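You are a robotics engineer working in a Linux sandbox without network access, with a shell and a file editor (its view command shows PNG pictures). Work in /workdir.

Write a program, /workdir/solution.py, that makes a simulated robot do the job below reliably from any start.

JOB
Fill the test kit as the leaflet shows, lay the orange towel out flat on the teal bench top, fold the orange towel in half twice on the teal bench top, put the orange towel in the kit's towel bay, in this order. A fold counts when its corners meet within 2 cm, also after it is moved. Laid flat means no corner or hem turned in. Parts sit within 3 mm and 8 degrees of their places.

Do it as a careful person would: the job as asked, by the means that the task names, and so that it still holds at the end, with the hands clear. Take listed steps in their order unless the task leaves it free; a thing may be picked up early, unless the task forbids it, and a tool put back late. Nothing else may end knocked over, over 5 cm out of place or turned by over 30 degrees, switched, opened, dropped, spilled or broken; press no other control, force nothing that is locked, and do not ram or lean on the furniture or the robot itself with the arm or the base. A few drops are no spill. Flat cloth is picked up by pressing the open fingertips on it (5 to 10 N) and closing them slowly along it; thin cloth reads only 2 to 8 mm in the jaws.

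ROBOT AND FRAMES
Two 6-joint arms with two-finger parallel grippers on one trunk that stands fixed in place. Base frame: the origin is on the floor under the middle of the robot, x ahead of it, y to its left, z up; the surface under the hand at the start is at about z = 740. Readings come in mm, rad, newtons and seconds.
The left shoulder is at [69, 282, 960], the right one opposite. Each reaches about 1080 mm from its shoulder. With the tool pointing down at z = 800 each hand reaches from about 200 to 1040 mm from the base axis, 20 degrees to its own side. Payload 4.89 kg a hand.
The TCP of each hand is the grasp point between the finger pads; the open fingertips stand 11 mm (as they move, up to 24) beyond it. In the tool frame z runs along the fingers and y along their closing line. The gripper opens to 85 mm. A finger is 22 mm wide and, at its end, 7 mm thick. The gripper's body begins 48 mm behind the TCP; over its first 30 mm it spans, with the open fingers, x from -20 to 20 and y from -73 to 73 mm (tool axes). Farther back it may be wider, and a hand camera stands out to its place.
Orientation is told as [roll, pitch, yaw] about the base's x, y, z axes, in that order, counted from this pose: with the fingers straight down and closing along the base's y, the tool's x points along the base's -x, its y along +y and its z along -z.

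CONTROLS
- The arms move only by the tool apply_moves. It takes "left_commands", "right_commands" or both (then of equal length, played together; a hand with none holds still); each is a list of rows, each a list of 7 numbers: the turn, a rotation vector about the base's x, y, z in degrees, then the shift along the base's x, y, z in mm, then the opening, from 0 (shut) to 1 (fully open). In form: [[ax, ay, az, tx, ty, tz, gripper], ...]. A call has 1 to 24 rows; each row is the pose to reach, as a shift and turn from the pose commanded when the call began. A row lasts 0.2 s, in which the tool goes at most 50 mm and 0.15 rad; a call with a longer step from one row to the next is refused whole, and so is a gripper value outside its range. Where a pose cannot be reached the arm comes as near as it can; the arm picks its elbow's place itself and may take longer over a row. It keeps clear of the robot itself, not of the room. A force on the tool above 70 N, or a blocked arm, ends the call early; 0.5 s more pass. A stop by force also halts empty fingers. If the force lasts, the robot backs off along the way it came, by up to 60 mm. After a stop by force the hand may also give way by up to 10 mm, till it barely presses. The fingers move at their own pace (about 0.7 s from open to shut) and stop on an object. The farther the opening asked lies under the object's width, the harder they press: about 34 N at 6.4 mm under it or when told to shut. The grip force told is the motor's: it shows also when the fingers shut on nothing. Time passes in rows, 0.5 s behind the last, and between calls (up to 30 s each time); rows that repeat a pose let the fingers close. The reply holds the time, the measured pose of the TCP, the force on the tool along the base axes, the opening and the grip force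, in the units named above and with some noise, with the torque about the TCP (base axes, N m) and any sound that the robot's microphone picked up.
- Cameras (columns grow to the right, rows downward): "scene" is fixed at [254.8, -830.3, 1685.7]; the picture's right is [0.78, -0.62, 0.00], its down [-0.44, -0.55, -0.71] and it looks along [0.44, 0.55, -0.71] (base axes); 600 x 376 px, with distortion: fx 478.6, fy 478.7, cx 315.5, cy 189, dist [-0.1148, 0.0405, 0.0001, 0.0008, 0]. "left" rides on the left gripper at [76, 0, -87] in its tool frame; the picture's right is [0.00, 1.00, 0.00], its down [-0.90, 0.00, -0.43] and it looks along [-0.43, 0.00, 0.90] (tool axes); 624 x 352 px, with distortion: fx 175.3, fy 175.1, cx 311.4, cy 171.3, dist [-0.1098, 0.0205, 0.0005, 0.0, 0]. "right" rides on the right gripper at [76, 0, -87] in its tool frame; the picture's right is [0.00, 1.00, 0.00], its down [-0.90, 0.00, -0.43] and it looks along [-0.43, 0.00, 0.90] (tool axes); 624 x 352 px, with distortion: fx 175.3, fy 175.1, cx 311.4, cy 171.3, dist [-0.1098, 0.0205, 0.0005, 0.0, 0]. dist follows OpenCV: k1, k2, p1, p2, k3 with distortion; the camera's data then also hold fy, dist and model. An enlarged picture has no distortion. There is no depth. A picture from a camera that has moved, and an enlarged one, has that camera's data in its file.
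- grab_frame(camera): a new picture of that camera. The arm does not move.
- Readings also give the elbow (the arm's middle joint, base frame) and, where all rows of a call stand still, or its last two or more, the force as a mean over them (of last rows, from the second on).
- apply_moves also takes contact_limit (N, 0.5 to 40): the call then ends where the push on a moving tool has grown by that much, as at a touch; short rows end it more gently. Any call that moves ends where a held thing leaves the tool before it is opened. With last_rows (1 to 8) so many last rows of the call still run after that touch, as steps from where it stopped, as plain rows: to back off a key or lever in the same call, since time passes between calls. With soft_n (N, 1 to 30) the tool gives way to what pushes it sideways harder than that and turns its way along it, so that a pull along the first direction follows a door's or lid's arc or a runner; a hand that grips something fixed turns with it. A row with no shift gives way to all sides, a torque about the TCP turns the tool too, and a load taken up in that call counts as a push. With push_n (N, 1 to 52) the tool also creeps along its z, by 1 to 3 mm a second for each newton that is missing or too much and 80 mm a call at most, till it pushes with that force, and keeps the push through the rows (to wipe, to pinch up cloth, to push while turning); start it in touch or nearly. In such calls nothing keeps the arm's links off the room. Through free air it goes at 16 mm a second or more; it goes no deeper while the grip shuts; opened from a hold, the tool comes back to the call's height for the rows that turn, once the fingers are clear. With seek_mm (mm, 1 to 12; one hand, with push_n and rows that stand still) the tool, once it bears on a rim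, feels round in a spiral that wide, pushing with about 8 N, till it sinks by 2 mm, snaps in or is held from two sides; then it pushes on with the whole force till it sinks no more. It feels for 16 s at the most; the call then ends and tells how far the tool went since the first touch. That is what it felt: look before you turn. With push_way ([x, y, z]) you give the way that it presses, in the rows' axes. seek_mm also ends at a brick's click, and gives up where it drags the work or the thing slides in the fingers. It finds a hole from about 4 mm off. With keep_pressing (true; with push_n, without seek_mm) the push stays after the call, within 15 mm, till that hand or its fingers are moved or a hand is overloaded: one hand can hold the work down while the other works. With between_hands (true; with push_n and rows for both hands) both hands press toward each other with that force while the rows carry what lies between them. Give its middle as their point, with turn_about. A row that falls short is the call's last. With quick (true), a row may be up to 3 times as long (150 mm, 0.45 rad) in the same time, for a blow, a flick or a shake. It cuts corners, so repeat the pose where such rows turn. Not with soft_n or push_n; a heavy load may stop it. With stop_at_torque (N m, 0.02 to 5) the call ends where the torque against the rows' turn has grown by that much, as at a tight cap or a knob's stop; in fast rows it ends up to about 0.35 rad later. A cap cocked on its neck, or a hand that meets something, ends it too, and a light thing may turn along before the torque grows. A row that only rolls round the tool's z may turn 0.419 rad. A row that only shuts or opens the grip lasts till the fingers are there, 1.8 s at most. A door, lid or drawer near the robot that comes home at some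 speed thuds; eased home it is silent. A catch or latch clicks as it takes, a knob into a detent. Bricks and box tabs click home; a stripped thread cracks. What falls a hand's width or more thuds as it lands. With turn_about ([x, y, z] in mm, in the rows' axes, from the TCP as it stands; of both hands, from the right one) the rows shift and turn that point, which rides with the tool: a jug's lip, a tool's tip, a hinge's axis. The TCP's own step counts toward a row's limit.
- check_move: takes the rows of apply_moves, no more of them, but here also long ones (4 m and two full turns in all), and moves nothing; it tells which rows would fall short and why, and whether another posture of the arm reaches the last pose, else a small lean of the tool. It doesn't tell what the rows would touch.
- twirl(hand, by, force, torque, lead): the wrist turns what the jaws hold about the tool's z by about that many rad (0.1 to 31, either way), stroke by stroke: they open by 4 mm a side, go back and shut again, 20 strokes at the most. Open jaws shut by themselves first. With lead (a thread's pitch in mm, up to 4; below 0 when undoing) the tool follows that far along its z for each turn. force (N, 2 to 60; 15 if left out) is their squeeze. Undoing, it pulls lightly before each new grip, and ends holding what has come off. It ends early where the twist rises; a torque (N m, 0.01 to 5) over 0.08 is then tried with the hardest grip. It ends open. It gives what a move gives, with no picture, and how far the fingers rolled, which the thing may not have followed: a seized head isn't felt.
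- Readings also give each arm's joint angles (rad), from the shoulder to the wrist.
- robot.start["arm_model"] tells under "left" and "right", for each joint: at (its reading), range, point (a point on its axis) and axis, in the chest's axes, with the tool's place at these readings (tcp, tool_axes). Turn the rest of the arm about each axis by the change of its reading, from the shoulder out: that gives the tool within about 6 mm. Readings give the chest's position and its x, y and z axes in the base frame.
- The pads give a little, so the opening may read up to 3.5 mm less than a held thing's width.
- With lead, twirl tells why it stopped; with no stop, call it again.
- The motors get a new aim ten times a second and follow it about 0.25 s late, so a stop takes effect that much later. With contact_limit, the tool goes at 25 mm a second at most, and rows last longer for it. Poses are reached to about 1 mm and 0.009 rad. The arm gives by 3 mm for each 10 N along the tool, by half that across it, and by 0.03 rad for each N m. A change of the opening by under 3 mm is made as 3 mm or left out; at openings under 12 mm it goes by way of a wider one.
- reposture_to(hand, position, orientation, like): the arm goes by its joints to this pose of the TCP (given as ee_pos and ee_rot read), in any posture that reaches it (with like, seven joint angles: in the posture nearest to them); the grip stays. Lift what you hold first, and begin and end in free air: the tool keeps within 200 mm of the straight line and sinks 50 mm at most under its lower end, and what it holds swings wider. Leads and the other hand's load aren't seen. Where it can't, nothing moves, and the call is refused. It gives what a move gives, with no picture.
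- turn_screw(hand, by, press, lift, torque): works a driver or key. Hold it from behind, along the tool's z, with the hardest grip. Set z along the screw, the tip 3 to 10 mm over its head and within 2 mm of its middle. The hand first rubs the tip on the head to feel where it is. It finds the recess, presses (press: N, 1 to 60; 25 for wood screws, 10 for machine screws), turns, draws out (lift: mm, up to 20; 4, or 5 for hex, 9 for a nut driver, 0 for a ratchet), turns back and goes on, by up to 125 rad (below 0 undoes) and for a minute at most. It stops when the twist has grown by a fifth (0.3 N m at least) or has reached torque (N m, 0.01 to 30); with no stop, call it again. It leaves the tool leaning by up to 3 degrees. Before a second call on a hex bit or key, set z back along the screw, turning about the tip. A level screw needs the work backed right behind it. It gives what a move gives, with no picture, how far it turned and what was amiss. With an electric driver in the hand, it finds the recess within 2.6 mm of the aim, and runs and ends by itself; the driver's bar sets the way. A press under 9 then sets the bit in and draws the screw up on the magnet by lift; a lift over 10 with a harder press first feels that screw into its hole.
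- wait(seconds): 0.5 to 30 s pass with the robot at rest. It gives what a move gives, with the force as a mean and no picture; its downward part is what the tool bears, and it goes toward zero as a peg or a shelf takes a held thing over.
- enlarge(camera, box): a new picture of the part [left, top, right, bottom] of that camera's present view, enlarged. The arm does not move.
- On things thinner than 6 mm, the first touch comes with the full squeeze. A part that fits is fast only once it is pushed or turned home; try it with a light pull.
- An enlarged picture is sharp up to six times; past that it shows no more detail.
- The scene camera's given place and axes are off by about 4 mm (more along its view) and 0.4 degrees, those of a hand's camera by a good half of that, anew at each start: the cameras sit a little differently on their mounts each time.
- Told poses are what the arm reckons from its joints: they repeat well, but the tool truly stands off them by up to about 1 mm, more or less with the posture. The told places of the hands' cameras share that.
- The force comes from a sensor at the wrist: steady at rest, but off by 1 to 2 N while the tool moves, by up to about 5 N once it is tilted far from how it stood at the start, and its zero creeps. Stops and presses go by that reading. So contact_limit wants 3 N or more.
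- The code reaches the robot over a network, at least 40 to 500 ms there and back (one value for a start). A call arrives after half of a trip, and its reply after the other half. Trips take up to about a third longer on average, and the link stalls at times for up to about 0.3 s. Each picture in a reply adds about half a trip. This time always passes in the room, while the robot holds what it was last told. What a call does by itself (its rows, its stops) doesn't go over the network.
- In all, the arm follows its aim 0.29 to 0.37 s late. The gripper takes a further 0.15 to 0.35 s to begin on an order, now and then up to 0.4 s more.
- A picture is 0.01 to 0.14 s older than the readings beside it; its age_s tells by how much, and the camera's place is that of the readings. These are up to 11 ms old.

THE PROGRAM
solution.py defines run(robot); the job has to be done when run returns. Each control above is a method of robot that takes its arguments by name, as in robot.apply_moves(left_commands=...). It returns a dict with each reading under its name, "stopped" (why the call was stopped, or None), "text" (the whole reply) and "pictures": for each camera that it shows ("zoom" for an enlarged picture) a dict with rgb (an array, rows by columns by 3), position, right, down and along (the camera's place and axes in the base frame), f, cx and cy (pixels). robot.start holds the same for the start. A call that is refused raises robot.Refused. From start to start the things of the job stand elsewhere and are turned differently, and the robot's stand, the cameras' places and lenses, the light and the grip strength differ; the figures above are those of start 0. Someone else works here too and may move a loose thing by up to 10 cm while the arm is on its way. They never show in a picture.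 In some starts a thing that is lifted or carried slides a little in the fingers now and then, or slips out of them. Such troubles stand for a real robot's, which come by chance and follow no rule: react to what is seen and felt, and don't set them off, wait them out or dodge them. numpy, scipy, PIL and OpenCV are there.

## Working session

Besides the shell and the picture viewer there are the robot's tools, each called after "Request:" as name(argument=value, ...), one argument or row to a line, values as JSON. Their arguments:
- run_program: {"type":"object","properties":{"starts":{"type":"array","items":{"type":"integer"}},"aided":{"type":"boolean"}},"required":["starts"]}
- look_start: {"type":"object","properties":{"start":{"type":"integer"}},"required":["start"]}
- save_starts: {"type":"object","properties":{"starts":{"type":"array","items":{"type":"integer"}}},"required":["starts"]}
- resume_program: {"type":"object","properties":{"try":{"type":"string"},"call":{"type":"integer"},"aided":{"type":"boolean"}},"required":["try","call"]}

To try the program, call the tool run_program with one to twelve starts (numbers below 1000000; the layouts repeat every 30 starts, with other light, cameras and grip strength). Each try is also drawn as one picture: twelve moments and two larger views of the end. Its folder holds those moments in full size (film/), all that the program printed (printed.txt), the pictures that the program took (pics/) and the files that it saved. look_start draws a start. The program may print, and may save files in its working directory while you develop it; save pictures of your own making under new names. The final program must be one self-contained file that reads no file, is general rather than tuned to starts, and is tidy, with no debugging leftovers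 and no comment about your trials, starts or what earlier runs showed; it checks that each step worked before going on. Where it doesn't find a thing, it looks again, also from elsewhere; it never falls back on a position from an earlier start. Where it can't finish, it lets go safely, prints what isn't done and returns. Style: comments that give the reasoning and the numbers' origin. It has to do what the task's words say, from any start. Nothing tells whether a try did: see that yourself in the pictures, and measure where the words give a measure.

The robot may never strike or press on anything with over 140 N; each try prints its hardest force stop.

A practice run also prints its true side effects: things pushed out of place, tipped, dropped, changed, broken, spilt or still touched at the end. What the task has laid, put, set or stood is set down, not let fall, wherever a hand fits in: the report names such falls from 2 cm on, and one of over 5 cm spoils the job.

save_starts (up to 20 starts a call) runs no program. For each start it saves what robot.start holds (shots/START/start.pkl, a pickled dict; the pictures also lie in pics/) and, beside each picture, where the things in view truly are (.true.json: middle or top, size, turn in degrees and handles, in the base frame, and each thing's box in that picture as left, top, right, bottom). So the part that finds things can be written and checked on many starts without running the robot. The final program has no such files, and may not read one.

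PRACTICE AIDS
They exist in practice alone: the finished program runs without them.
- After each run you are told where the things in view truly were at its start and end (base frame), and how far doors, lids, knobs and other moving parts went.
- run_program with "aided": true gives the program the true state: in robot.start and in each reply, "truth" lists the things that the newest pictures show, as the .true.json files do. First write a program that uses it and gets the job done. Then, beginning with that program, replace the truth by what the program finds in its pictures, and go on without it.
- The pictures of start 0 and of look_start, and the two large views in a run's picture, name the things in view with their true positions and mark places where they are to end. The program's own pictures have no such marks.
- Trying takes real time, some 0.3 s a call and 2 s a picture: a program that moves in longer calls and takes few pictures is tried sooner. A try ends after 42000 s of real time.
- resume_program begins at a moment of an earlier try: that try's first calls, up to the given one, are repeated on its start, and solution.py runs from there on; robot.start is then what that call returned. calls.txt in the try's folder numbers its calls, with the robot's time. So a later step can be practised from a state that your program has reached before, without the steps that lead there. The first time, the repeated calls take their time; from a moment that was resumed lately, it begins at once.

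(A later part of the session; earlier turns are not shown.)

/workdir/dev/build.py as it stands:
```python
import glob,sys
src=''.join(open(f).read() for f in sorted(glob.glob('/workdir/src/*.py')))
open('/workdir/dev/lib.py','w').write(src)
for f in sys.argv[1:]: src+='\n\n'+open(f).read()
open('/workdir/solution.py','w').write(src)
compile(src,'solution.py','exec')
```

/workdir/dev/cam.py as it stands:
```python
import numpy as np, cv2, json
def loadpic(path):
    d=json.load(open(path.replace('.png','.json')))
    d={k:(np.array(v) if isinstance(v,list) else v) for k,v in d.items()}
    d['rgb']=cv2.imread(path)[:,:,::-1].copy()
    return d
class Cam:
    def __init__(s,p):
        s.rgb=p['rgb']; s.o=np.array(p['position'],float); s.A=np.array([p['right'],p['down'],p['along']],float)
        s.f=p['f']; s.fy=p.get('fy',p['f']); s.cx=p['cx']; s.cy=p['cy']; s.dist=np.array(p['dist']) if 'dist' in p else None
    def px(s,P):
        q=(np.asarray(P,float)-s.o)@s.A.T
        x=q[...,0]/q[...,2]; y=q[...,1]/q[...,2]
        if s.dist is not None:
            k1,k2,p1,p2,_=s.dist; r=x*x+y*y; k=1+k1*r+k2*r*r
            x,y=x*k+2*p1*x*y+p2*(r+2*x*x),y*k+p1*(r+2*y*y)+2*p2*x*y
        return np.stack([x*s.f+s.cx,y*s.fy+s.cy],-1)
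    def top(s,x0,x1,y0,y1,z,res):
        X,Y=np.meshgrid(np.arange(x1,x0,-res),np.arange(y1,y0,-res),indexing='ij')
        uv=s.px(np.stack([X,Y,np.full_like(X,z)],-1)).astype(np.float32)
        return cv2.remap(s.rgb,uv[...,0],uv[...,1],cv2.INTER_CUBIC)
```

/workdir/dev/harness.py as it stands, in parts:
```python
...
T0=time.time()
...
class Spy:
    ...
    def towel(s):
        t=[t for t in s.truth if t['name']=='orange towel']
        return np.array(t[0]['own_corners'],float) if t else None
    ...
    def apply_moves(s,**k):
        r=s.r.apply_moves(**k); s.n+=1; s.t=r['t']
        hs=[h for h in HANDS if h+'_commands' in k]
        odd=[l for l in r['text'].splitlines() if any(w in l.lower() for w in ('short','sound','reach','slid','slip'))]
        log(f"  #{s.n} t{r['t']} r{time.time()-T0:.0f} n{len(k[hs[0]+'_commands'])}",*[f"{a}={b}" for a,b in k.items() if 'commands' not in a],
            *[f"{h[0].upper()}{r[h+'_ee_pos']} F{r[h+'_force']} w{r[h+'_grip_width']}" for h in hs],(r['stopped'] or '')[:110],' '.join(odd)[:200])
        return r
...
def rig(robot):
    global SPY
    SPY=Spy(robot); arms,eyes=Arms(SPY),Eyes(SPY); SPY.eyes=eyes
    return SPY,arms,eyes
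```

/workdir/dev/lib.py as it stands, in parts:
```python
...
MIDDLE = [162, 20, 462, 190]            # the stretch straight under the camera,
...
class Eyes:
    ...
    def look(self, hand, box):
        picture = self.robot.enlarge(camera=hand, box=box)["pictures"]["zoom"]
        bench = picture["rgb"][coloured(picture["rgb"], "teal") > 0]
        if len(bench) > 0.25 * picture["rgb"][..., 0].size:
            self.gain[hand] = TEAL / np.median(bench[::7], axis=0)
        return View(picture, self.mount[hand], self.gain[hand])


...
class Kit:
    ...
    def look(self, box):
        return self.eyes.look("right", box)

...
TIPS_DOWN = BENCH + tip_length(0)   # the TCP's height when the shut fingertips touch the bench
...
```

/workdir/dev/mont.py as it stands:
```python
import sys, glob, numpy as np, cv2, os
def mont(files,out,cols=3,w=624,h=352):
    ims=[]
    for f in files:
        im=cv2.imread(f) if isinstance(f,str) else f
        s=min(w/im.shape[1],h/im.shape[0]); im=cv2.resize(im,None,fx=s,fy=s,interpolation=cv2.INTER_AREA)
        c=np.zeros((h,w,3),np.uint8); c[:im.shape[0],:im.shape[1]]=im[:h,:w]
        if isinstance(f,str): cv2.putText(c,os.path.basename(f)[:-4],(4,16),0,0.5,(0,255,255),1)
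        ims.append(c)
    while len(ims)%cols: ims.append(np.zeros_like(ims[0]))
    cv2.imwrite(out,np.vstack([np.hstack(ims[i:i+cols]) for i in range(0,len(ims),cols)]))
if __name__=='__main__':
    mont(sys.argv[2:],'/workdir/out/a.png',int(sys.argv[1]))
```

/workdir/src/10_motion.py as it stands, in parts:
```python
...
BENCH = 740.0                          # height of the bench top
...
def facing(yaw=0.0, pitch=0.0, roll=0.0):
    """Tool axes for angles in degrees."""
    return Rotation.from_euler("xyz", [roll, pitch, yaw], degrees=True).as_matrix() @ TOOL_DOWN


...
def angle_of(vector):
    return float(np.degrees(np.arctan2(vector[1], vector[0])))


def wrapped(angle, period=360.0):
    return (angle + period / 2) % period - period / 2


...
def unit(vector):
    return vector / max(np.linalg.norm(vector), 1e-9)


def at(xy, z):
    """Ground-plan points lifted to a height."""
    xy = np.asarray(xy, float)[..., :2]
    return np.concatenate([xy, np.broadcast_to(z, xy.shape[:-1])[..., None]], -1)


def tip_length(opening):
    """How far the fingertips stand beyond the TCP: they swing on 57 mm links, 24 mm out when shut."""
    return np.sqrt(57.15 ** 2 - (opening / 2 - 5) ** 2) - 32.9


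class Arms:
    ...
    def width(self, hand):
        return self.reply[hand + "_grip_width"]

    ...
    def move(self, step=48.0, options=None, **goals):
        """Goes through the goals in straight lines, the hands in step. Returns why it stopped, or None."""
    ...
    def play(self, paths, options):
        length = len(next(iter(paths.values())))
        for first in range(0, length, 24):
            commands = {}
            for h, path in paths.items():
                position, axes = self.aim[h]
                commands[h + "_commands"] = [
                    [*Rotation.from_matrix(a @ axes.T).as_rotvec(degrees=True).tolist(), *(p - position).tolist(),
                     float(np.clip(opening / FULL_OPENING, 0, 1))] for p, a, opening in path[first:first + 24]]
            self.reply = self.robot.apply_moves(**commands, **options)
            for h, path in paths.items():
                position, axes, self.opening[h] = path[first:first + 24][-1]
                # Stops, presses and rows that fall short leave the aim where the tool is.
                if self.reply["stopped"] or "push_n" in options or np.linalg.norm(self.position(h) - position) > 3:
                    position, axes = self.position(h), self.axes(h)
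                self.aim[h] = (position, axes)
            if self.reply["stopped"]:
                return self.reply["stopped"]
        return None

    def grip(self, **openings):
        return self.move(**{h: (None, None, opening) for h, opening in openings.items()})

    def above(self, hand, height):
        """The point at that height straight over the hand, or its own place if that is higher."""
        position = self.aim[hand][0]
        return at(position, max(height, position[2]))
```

View /workdir/out/a.png

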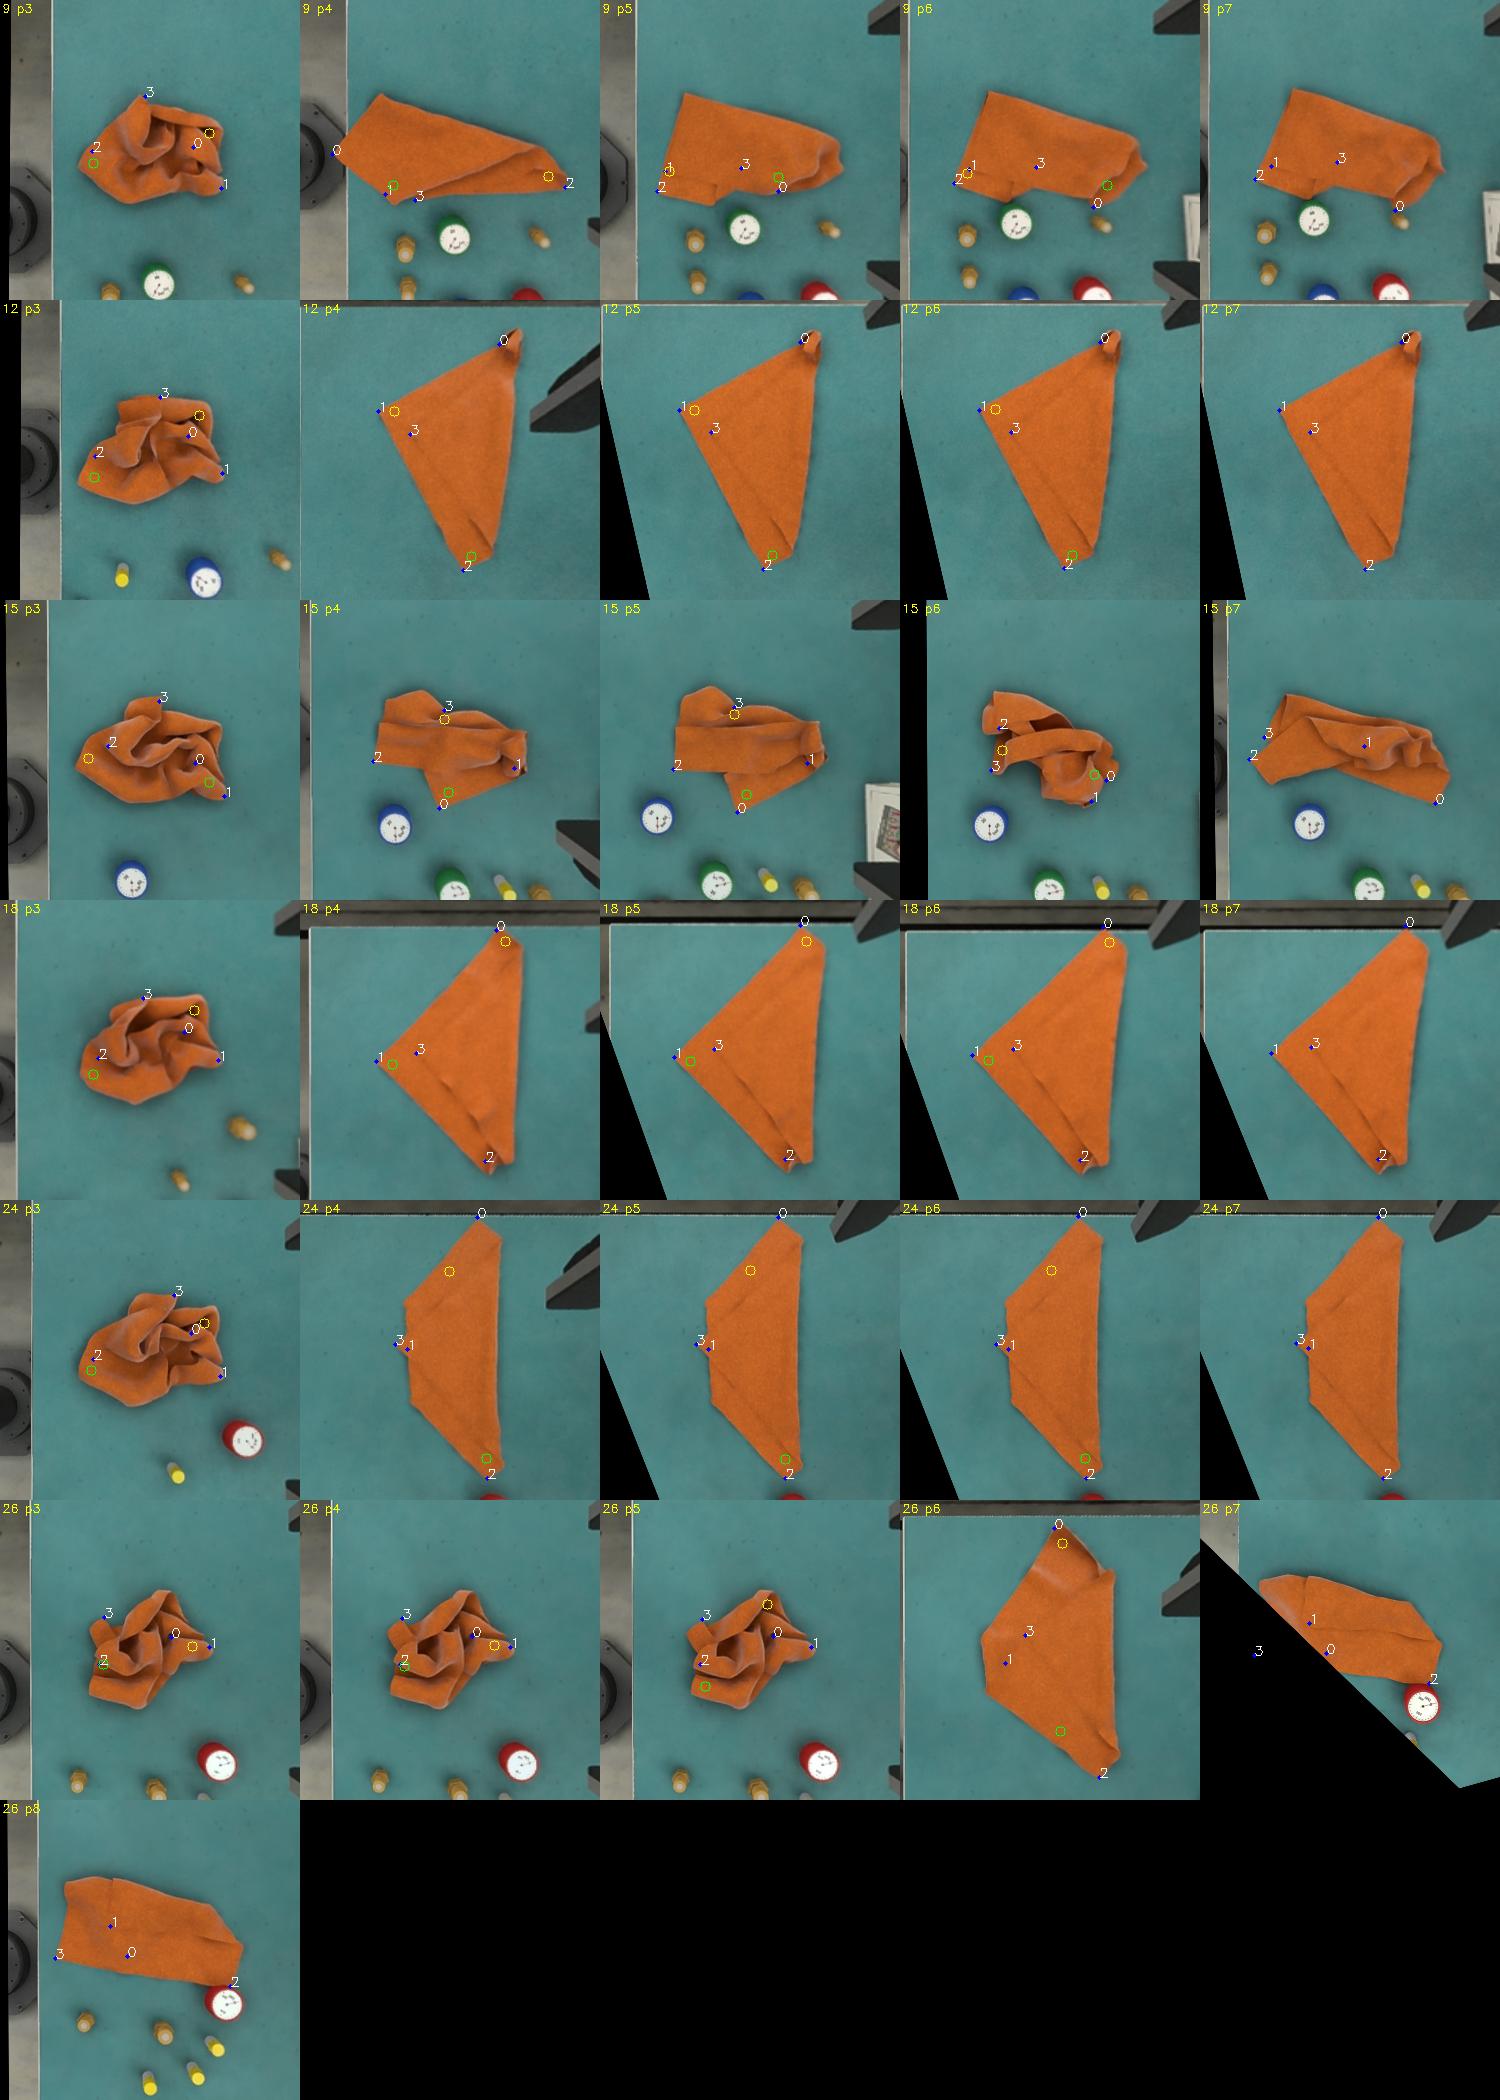

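```bash
cd /workdir/runs; for s in 3 9 11 13 15 16 23 26 27; do echo "== $s"; grep -A1 push_n 010_start$s/log.txt | grep -v '^--' | sed -E 's/\[[-0-9.]+, [-0-9.]+, ([-0-9.]+)\] F\[[-0-9.]+, [-0-9.]+, ([-0-9.]+)\]/ z\1 F\2/g' | cut -c1-110 | paste - - | sed -E 's/ r[0-9]+ n[0-9]+//g; s/ +/ /g' | cut -c1-170; done; grep -h -B1 -A0 "Traceback" 010_start{3,11,13,16,23}/log.txt | grep '#' | cut -c1-420; tail -32 010_start27/log.txt | head -16 | cut -c1-250
```

```text
== 3
 #13 t26.3 push_n=7 R z769.1 F7.7 w3.3 	 #14 t28.7 L z1100.0 F0.6 w30.4 R z1020.0 F-0.8 w3.3 
== 9
 #13 t34.5 push_n=7 L z767.1 F7.3 w0.0 R z766.6 F6.1 w2.0 	 #14 t35.4 L z777.4 F0.5 w0.0 R z801.7 F0.3 w2.0 left hand out of reach, approached as far as the ar
 #25 t67.8 push_n=7 L z766.7 F6.2 w0.0 R z767.2 F6.8 w1.6 	 #26 t69.1 L z881.3 F-0.3 w0.0 R z881.0 F-0.1 w1.6 
 #36 t102.8 push_n=7 L z766.8 F7.1 w0.0 R z768.3 F6.7 w8.6 	 #37 t104.0 L z880.6 F0.0 w0.0 R z880.5 F0.3 w0.0 stopped in row 3 (right hand): the held thing left
 #48 t139.7 push_n=7 L z766.5 F6.9 w0.0 R z766.1 F8.0 w0.0 	 #49 t141.0 L z881.5 F-0.3 w0.0 R z880.7 F0.0 w0.0 
== 11
 #13 t32.5 push_n=7 R z767.2 F6.5 w0.0 	 #14 t34.8 L z1100.0 F-0.7 w30.5 R z1020.8 F0.7 w0.0 
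== 13
 #13 t27.1 push_n=7 R z766.3 F6.3 w0.0 	 #14 t29.4 L z1100.0 F0.1 w30.4 R z1020.5 F-0.7 w0.0 
== 15
 #13 t33.2 push_n=7 L z766.2 F6.5 w0.0 R z768.9 F6.9 w8.4 	 #14 t35.4 L z881.0 F-0.4 w0.0 R z880.3 F-0.6 w3.6 
 #25 t74.7 push_n=7 L z767.7 F7.5 w0.0 R z765.9 F6.6 w0.0 	 #26 t76.2 L z881.7 F-0.2 w0.0 R z880.4 F-0.4 w0.0 
 #37 t119.5 push_n=7 L z767.8 F6.3 w0.0 R z766.2 F8.2 w2.1 	 #38 t121.0 L z880.4 F-1.0 w0.0 R z880.4 F-0.1 w2.1 
 #49 t161.2 push_n=7 L z765.5 F6.7 w0.0 R z766.9 F5.6 w2.3 	 #50 t162.7 L z881.8 F-0.2 w0.0 R z881.3 F0.1 w2.3 
== 16
 #13 t30.6 push_n=7 R z765.7 F8.4 w0.0 	 #14 t33.3 L z1099.7 F0.7 w29.6 R z1020.2 F-0.4 w0.0 
== 23
 #13 t25.5 push_n=7 R z767.1 F6.2 w0.0 	 #14 t27.8 L z1099.8 F-0.7 w29.9 R z1021.1 F-0.1 w0.0 
== 26
 #13 t25.8 push_n=7 L z838.4 F0.8 w22.1 R z806.4 F-0.1 w22.4 stopped in row 4 (right hand): the arm wa	 #14 t26.7 L z837.4 F0.1 w0.0 R z806.4 F-0.1 w20.8 stopped in row 1
 #25 t59.5 push_n=7 L z831.3 F0.4 w22.8 R z802.4 F0.5 w22.8 stopped in row 4 (right hand): the arm wa	 #26 t60.4 L z831.1 F-0.2 w9.2 R z802.2 F-0.3 w0.0 stopped in row 1 
 #37 t96.0 push_n=7 L z766.3 F7.2 w2.0 R z767.8 F6.2 w2.3 	 #38 t97.6 L z882.2 F-0.1 w2.0 R z880.6 F-0.7 w2.3 
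 #48 t131.1 push_n=7 L z765.6 F6.4 w0.0 R z765.8 F6.9 w0.7 	 #49 t132.7 L z880.6 F0.3 w0.0 R z880.0 F-0.3 w0.7 
== 27
 #13 t25.2 push_n=7 L z765.3 F6.9 w0.0 R z767.2 F6.5 w2.9 	 #14 t26.6 L z882.0 F0.2 w0.0 R z880.4 F-0.5 w2.9 
 #25 t64.7 push_n=7 L z766.4 F6.7 w1.3 R z765.1 F7.2 w0.0 	 #26 t66.1 L z881.0 F-0.4 w1.3 R z881.9 F-0.7 w0.0 
  #15 t31.1 r165 n24 R[552.3, 257.0, 1094.1] F[0.0, -0.5, -0.2] w2.9  right hand out of reach, approached as far as the arm can: row 7 (row 7: joint 3 at its end (1 is at the shoulder); short by 26.0 mm and 0.122 rad)
  #15 t37.1 r264 n24 R[315.7, 285.2, 1103.5] F[0.7, 0.2, 0.6] w0.0  right hand out of reach, approached as far as the arm can: row 7 (row 7: the arm would meet the other arm; short by 26.0 mm and 0.087 rad)
  #15 t31.8 r169 n24 R[382.8, 337.2, 1121.4] F[0.1, 0.4, 0.0] w0.0  right hand out of reach, approached as far as the arm can: row 7 (row 7: joint 3 at its end (1 is at the shoulder); short by 7.0 mm and 0.017 rad)
  #15 t35.3 r167 n24 R[418.4, 338.5, 1091.7] F[-0.2, -0.3, 0.2] w0.0  right hand out of reach, approached as far as the arm can: row 4 (row 4: joint 3 at its end (1 is at the shoulder); short by 8.0 mm and 0.035 rad)
  #15 t30.2 r187 n24 R[498.0, 295.1, 1089.4] F[-0.4, -0.5, 0.4] w0.0  right hand out of reach, approached as far as the arm can: row 6 (row 6: joint 3 at its end (1 is at the shoulder); short by 24.0 mm and 0.122 rad)
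observe 
  #21 t46.4 r309 n12 L[448.9, 485.6, 1077.6] F[0.4, 0.1, -0.3] w30.1 R[547.1, 186.2, 1080.4] F[0.4, 0.5, -0.2] w85.1  
  #22 pic4 right [[483, 29, 741], [682, 64, 746], [438, -48, 741], [467, 185, 741]] open 0.45 top 780.0
observe -> Shape
area 0.49 [([438.0, -47.0], 90, np.float64(0.9)), ([464.0, 185.0], 92, np.float64(1.3)), ([687.0, 64.0], 73, np.float64(5.4))]
PAIR 1
spread Shape [682.0, 64.0] [438.0, -48.0] 
  #23 t51.5 r323 n19 L[638.1, 63.8, 861.9] F[-0.4, 0.5, 0.8] w30.1 R[441.8, -21.5, 864.2] F[0.7, 0.4, 0.2] w29.4  
pinch {'left': [639.0, 64.1], 'right': [442.0, -21.9]} 
  #24 t52.6 r330 n2 L[638.6, 63.9, 771.3] F[-0.1, 0.1, 0.7] w30.1 R[442.3, -21.2, 772.7] F[-0.2, 0.3, -0.1] w29.4  
  #25 t64.7 r471 n6 push_n=7 L[638.7, 63.4, 766.4] F[-0.3, -0.4, 6.7] w1.3 R[442.4, -21.5, 765.1] F[-0.6, -0.6, 7.2] w0.0  
  #26 t66.1 r488 n3 L[634.9, 63.0, 881.0] F[-0.4, -0.1, -0.4] w1.3 R[444.9, -20.1, 881.9] F[0.3, -0.2, -0.7] w0.0  
  #27 t68.8 r522 n10 L[420.2, 364.6, 1073.7] F[0.2, 0.0, -0.1] w0.6 R[418.8, 157.9, 1071.2] F[0.2, -0.3, -0.4] w0.0  
  #28 t74.4 r573 n24 contact_limit=3 L[419.6, 446.1, 1074.2] F[-0.4, -0.2, 0.1] w0.6 R[420.2, 76.0, 1074.2] F[-0.1, 0.5, -0.5] w0.0  
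  #29 t75.9 r588 n4 contact_limit=3 L[420.0, 459.6, 1073.8] F[0.0, 0.3, -0.2] w0.6 R[419.9, 62.3, 1074.9] F[0.0, 0.0, -0.6] w0.0  
lay B 389.30153536073834
```

```bash
cd /workdir
python3 - <<'E'
s=open('src/10_motion.py').read()
s=s.replace("""                if self.reply["stopped"] or "push_n" in options or np.linalg.norm(self.position(h) - position) > 3:
                    position, axes = self.position(h), self.axes(h)
                self.aim[h] = (position, axes)
            if self.reply["stopped"]:
                return self.reply["stopped"]
""","""                miss = np.linalg.norm(self.position(h) - position)
                if stopped or "push_n" in options or miss > 3:
                    position, axes = self.position(h), self.axes(h)
                self.aim[h] = (position, axes)
                if miss > 12 and "push_n" not in options:
                    stopped = stopped or "out of reach"
            if stopped:
                return stopped
""").replace("""            self.reply = self.robot.apply_moves(**commands, **options)
""","""            self.reply = self.robot.apply_moves(**commands, **options)
            stopped = self.reply["stopped"]
""")
open('src/10_motion.py','w').write(s)
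E
grep -n "pic4" runs/010_start18/log.txt; sed -n 18,24p runs/010_start18/calls.txt
cat > dev/x3.py <<'E'
def trial(spy,arms,eyes,p,closing,w,push,rows,h='left',shift=0):
    yaw=wrapped(angle_of(closing)-90,180)
    z=BENCH+tip_length(w)
    arms.move(**{h:[(at(p,z+40),facing(yaw),w),(at(p,z+8),None,None)]})
    arms.move(step=3,options={'contact_limit':3},**{h:(at(p,z-4),None,None)})
    z0=arms.position(h)[2]; t0=spy.t; p=arms.aim[h][0][:2]
    arms.move(options={'push_n':push},**{h:[(at(p+closing*shift*k,z0),None,w*(1-k)) for k in [0,*np.linspace(0,1,rows+1)[1:],1]]})
    w1=arms.width(h); dt=spy.t-t0; z1=arms.position(h)[2]
    arms.move(step=15,**{h:(arms.above(h,TIPS_DOWN+30),None,None)})
    w2=arms.width(h); spy.tag='close'; eyes.look(h,[237,120,387,236]); t=[t for t in spy.truth if t['name']=='orange towel']
    print('w',w,'push',push,'rows',rows,'shift',shift,'z',z0,z1,'->',w1,w2,'top',t and t[0]['top_z'],'dt',round(dt,1),round(time.time()-T0),flush=True)
    if w2>0.2:
        arms.move(step=15,**{h:(at(arms.aim[h][0],TIPS_DOWN+4),None,None)}); arms.grip(**{h:w})
        arms.move(**{h:(arms.above(h,TIPS_DOWN+40),None,None)})
    return w2
def run(robot):
    spy,arms,eyes=rig(robot)
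    arms.move(right=(np.array([450,-250,1050.]),facing(),None),left=(np.array([480,330,950.]),facing(),None))
    eyes.look('left',MIDDLE); C=spy.towel()
    for w,push,rows in [(30,7,14),(45,7,14),(60,7,14),(84,7,18),(45,10,6)]:
        C=spy.towel(); u=unit(C[2,:2]-C[1,:2]); v=unit(C[0,:2]-C[1,:2])
        trial(spy,arms,eyes,C[1,:2]+u*(w/2+14)+v*17,u,w,push,rows)
    arms.move(left=(np.array([480,330,950.]),facing(),None)); eyes.look('left',MIDDLE)
E
python3 dev/build.py dev/harness.py dev/x3.py && python3 dev/mock.py 3 | tail -3
```

```text
30:  #21 pic4 right [[603, 518, 752], [412, 307, 741], [586, 148, 771], [476, 320, 742]] open 0.59 top 771.0
18 52.4 s apply_moves
19 53.9 s apply_moves
20 57.2 s apply_moves
21 57.5 s enlarge
22 62.0 s apply_moves
23 63.3 s apply_moves
24 71.0 s apply_moves
w 84 push 7 rows 18 shift 0 z 746.7 764.0 -> 3.0 3.0 top 742 dt 4.7 0
w 45 push 10 rows 6 shift 0 z 757.5 764.0 -> 3.0 3.0 top 742 dt 2.3 0
mock time 59 state 5
```

Request:
resume_program(
  try="runs/010_start18",
  call=21,
  aided=true,
)

```text
start 18: the program ran to its end; ended at 146 s after 41 calls; force stops 0; side effects: none; picture: runs/011_start18/film.png
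truly, at the start (base frame, mm): blue test gauge middle [388.0, -112.0, 755.0], turned -93.0 degrees; green test gauge middle [548.0, -173.0, 755.0], turned 61.0 degrees; red test gauge middle [659.0, -105.0, 755.0], turned 109.0 degrees; small test adapter middle [561.0, -33.0, 756.0], turned -85.0 degrees; test coupling middle [403.0, -210.0, 758.0], turned -67.0 degrees; medium test adapter middle [621.0, -192.0, 756.0], turned -150.0 degrees; test coupling middle [564.0, -100.0, 758.0], turned 10.0 degrees; large test adapter middle [657.0, 47.0, 756.0], turned 133.0 degrees; test coupling middle [448.0, -134.0, 758.0], turned -152.0 degrees; orange towel middle [521.0, 178.0, 757.0], its own corners [[574.0, 196.0, 741.0], [628.0, 152.0, 747.0], [436.0, 155.0, 741.0], [508.0, 251.0, 775.0]], 31% lying open; teal bench top top [650.0, -70.0, 740.0], turned -90.0 degrees; kit's towel bay top [572.0, -395.0, 744.0], turned -90.0 degrees; test kit case middle [508.0, -395.0, 754.0], turned -90.0 degrees; test kit leaflet middle [860.0, -178.0, 873.0], turned -88.0 degrees
truly, at the end (base frame, mm): blue test gauge middle [388.0, -112.0, 755.0], turned -93.0 degrees; green test gauge middle [548.0, -173.0, 755.0], turned 61.0 degrees; red test gauge middle [659.0, -105.0, 755.0], turned 109.0 degrees; small test adapter middle [561.0, -33.0, 756.0], turned -85.0 degrees; test coupling middle [403.0, -210.0, 758.0], turned -67.0 degrees; medium test adapter middle [621.0, -192.0, 756.0], turned -150.0 degrees; test coupling middle [564.0, -100.0, 758.0], turned 10.0 degrees; large test adapter middle [657.0, 47.0, 756.0], turned 133.0 degrees; test coupling middle [448.0, -134.0, 758.0], turned -152.0 degrees; orange towel middle [521.0, 305.0, 745.0], its own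 corners [[559.0, 503.0, 751.0], [422.0, 332.0, 741.0], [514.0, 138.0, 769.0], [448.0, 321.0, 773.0]], 52% lying open; teal bench top top [650.0, -70.0, 740.0], turned -90.0 degrees; kit's towel bay top [572.0, -395.0, 744.0], turned -90.0 degrees; test kit case middle [508.0, -395.0, 754.0], turned -90.0 degrees
w 30 push 7 rows 14 shift 0 z 765.5 765.5 -> 0.0 0.0 top 770.0 dt 5.7 963
w 45 push 7 rows 14 shift 0 z 763.7 765.8 -> 4.0 2.4 top 787.0 dt 10.6 1203
w 60 push 7 rows 14 shift 0 z 760.7 765.9 -> 2.8 2.8 top 796.0 dt 7.9 1459
w 84 push 7 rows 18 shift 0 z 752.9 765.9 -> 3.6 3.6 top 814.0 dt 8.3 1738
w 45 push 10 rows 6 shift 0 z 764.4 766.8 -> 2.4 2.4 top 790.0 dt 5.5 1990
```

```bash
cd /workdir && python3 dev/mont.py 3 runs/011_start18/pics/*zoom.png; cut -c1-170 runs/011_start18/log.txt | head -40
```

```text
  #1 t60.6 r817 n9 L[479.6, 330.3, 949.7] F[-0.1, -0.1, 0.3] w30.0 R[449.3, -249.6, 1050.2] F[0.7, 0.0, 0.2] w84.8  
  #2 pic0 left [[603, 518, 752], [412, 307, 741], [586, 148, 771], [476, 320, 742]] open 0.59 top 771.0
  #3 t63.4 r833 n7 L[444.2, 300.3, 770.5] F[-0.4, 0.0, 0.6] w30.0  
  #4 t65.2 r852 n4 contact_limit=3 L[444.2, 300.4, 765.5] F[0.2, 0.1, 1.2] w30.4 stopped in row 4 (left hand): the force on the tool changed by as much as was asked; the 
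  #5 t70.9 r942 n16 push_n=7 L[445.5, 300.6, 765.5] F[-4.5, -0.6, 26.9] w0.0  
  #6 t72.1 r960 n2 L[444.5, 300.6, 791.9] F[-0.4, 0.0, -0.5] w0.0 stopped in row 2 (left hand): the held thing left the tool; the commanded pose is now the measured one 
  #7 pic1 left [[604, 511, 752], [399, 313, 741], [570, 135, 770], [461, 325, 745]] open 0.6 top 770.0
  #8 t74.5 r980 n2 L[436.0, 298.5, 769.6] F[0.4, -0.2, 0.2] w45.2  
  #9 t76.2 r1002 n4 contact_limit=3 L[436.2, 298.6, 763.7] F[-0.1, 0.3, 1.3] w45.2 stopped in row 4 (left hand): the force on the tool changed by as much as was asked; th
  #10 t86.8 r1173 n16 push_n=7 L[436.8, 298.6, 765.8] F[0.2, 0.3, 1.9] w4.0 stopped in row 14 (left hand): the held thing left the tool; the commanded pose is now the mea
  #11 t88.1 r1196 n2 L[436.9, 298.5, 794.3] F[-0.1, 0.0, -0.7] w2.4  
  #12 pic2 left [[603, 510, 752], [422, 289, 751], [549, 137, 770], [467, 325, 783]] open 0.56 top 787.0
  #13 t89.9 r1228 n2 L[436.8, 298.4, 768.4] F[0.0, -0.5, 0.4] w2.4  
  #14 t91.7 r1255 n1 L[436.8, 298.6, 767.6] F[-0.1, -0.5, -0.5] w45.2  
  #15 t92.8 r1267 n1 L[437.1, 298.7, 803.8] F[-0.3, 0.9, -0.5] w45.2  
  #16 t94.8 r1278 n2 L[461.3, 268.3, 766.9] F[0.4, -0.8, 0.2] w60.4  
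  #17 t96.4 r1295 n4 contact_limit=3 L[461.5, 268.7, 760.7] F[-0.4, 0.4, 1.6] w60.4 stopped in row 4 (left hand): the force on the tool changed by as much as was asked; t
  #18 t104.3 r1432 n16 push_n=7 L[461.2, 268.0, 765.9] F[-2.2, -0.2, 7.6] w2.8  
  #19 t105.6 r1453 n2 L[460.4, 268.5, 791.5] F[0.1, -0.1, -0.2] w2.8  
  #20 pic3 left [[577, 505, 752], [434, 328, 741], [497, 148, 770], [502, 319, 796]] open 0.48 top 796.0
  #21 t107.4 r1483 n2 L[461.5, 268.3, 766.0] F[0.4, -0.4, 2.0] w2.8  
  #22 t109.4 r1509 n1 L[461.0, 268.5, 765.4] F[-0.1, 0.4, 0.0] w59.6  
  #23 t110.5 r1519 n1 L[460.8, 268.6, 801.4] F[0.1, 0.2, -0.3] w59.6  
  #24 t112.2 r1528 n4 L[462.5, 289.5, 756.4] F[-0.4, -0.1, -0.3] w84.8  
  #25 t113.8 r1546 n4 contact_limit=3 L[463.0, 289.5, 752.9] F[-0.2, -0.4, 1.5] w84.8 stopped in row 3 (left hand): the force on the tool changed by as much as was asked;
  #26 t122.1 r1699 n20 push_n=7 L[463.6, 289.5, 765.9] F[0.4, 0.1, 2.8] w3.6  
  #27 t123.4 r1729 n2 L[462.9, 289.1, 791.2] F[-0.2, -0.2, -0.2] w3.6  
  #28 pic4 left [[544, 496, 751], [436, 316, 746], [475, 161, 770], [476, 324, 814]] open 0.43 top 814.0
  #29 t125.2 r1768 n2 L[463.0, 289.3, 765.7] F[-1.1, -0.3, 5.6] w3.6  
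  #30 t127.2 r1803 n1 L[462.7, 289.3, 765.5] F[-0.5, -0.5, 0.0] w84.0  
  #31 t128.3 r1818 n1 L[463.0, 289.2, 801.6] F[-0.5, -0.4, -0.9] w84.0  
  #32 t129.7 r1830 n2 L[452.9, 295.0, 767.2] F[-0.1, -0.8, 0.3] w44.8  
  #33 t131.1 r1856 n4 contact_limit=3 L[453.1, 295.0, 764.4] F[-0.1, 0.2, 1.2] w44.8 stopped in row 3 (left hand): the force on the tool changed by as much as was asked; 
  #34 t136.6 r1964 n8 push_n=10 L[453.4, 294.5, 766.8] F[0.5, -0.9, 2.7] w2.4  
  #35 t137.9 r1985 n2 L[453.0, 294.7, 790.7] F[-0.1, -0.2, -0.2] w2.4  
  #36 pic5 left [[557, 503, 751], [426, 319, 741], [490, 151, 770], [451, 318, 780]] open 0.48 top 790.0
  #37 t139.8 r2009 n2 L[453.7, 294.6, 770.0] F[0.3, 0.7, 6.1] w2.4  
  #38 t142.4 r2047 n1 L[453.7, 294.3, 771.1] F[0.0, 0.4, 0.0] w45.2  
  #39 t143.5 r2058 n1 L[452.6, 294.6, 801.0] F[-0.5, -0.2, -0.4] w45.2  
  #40 t145.2 r2072 n4 L[480.1, 330.7, 950.6] F[-0.1, -0.4, -0.2] w45.2  
```

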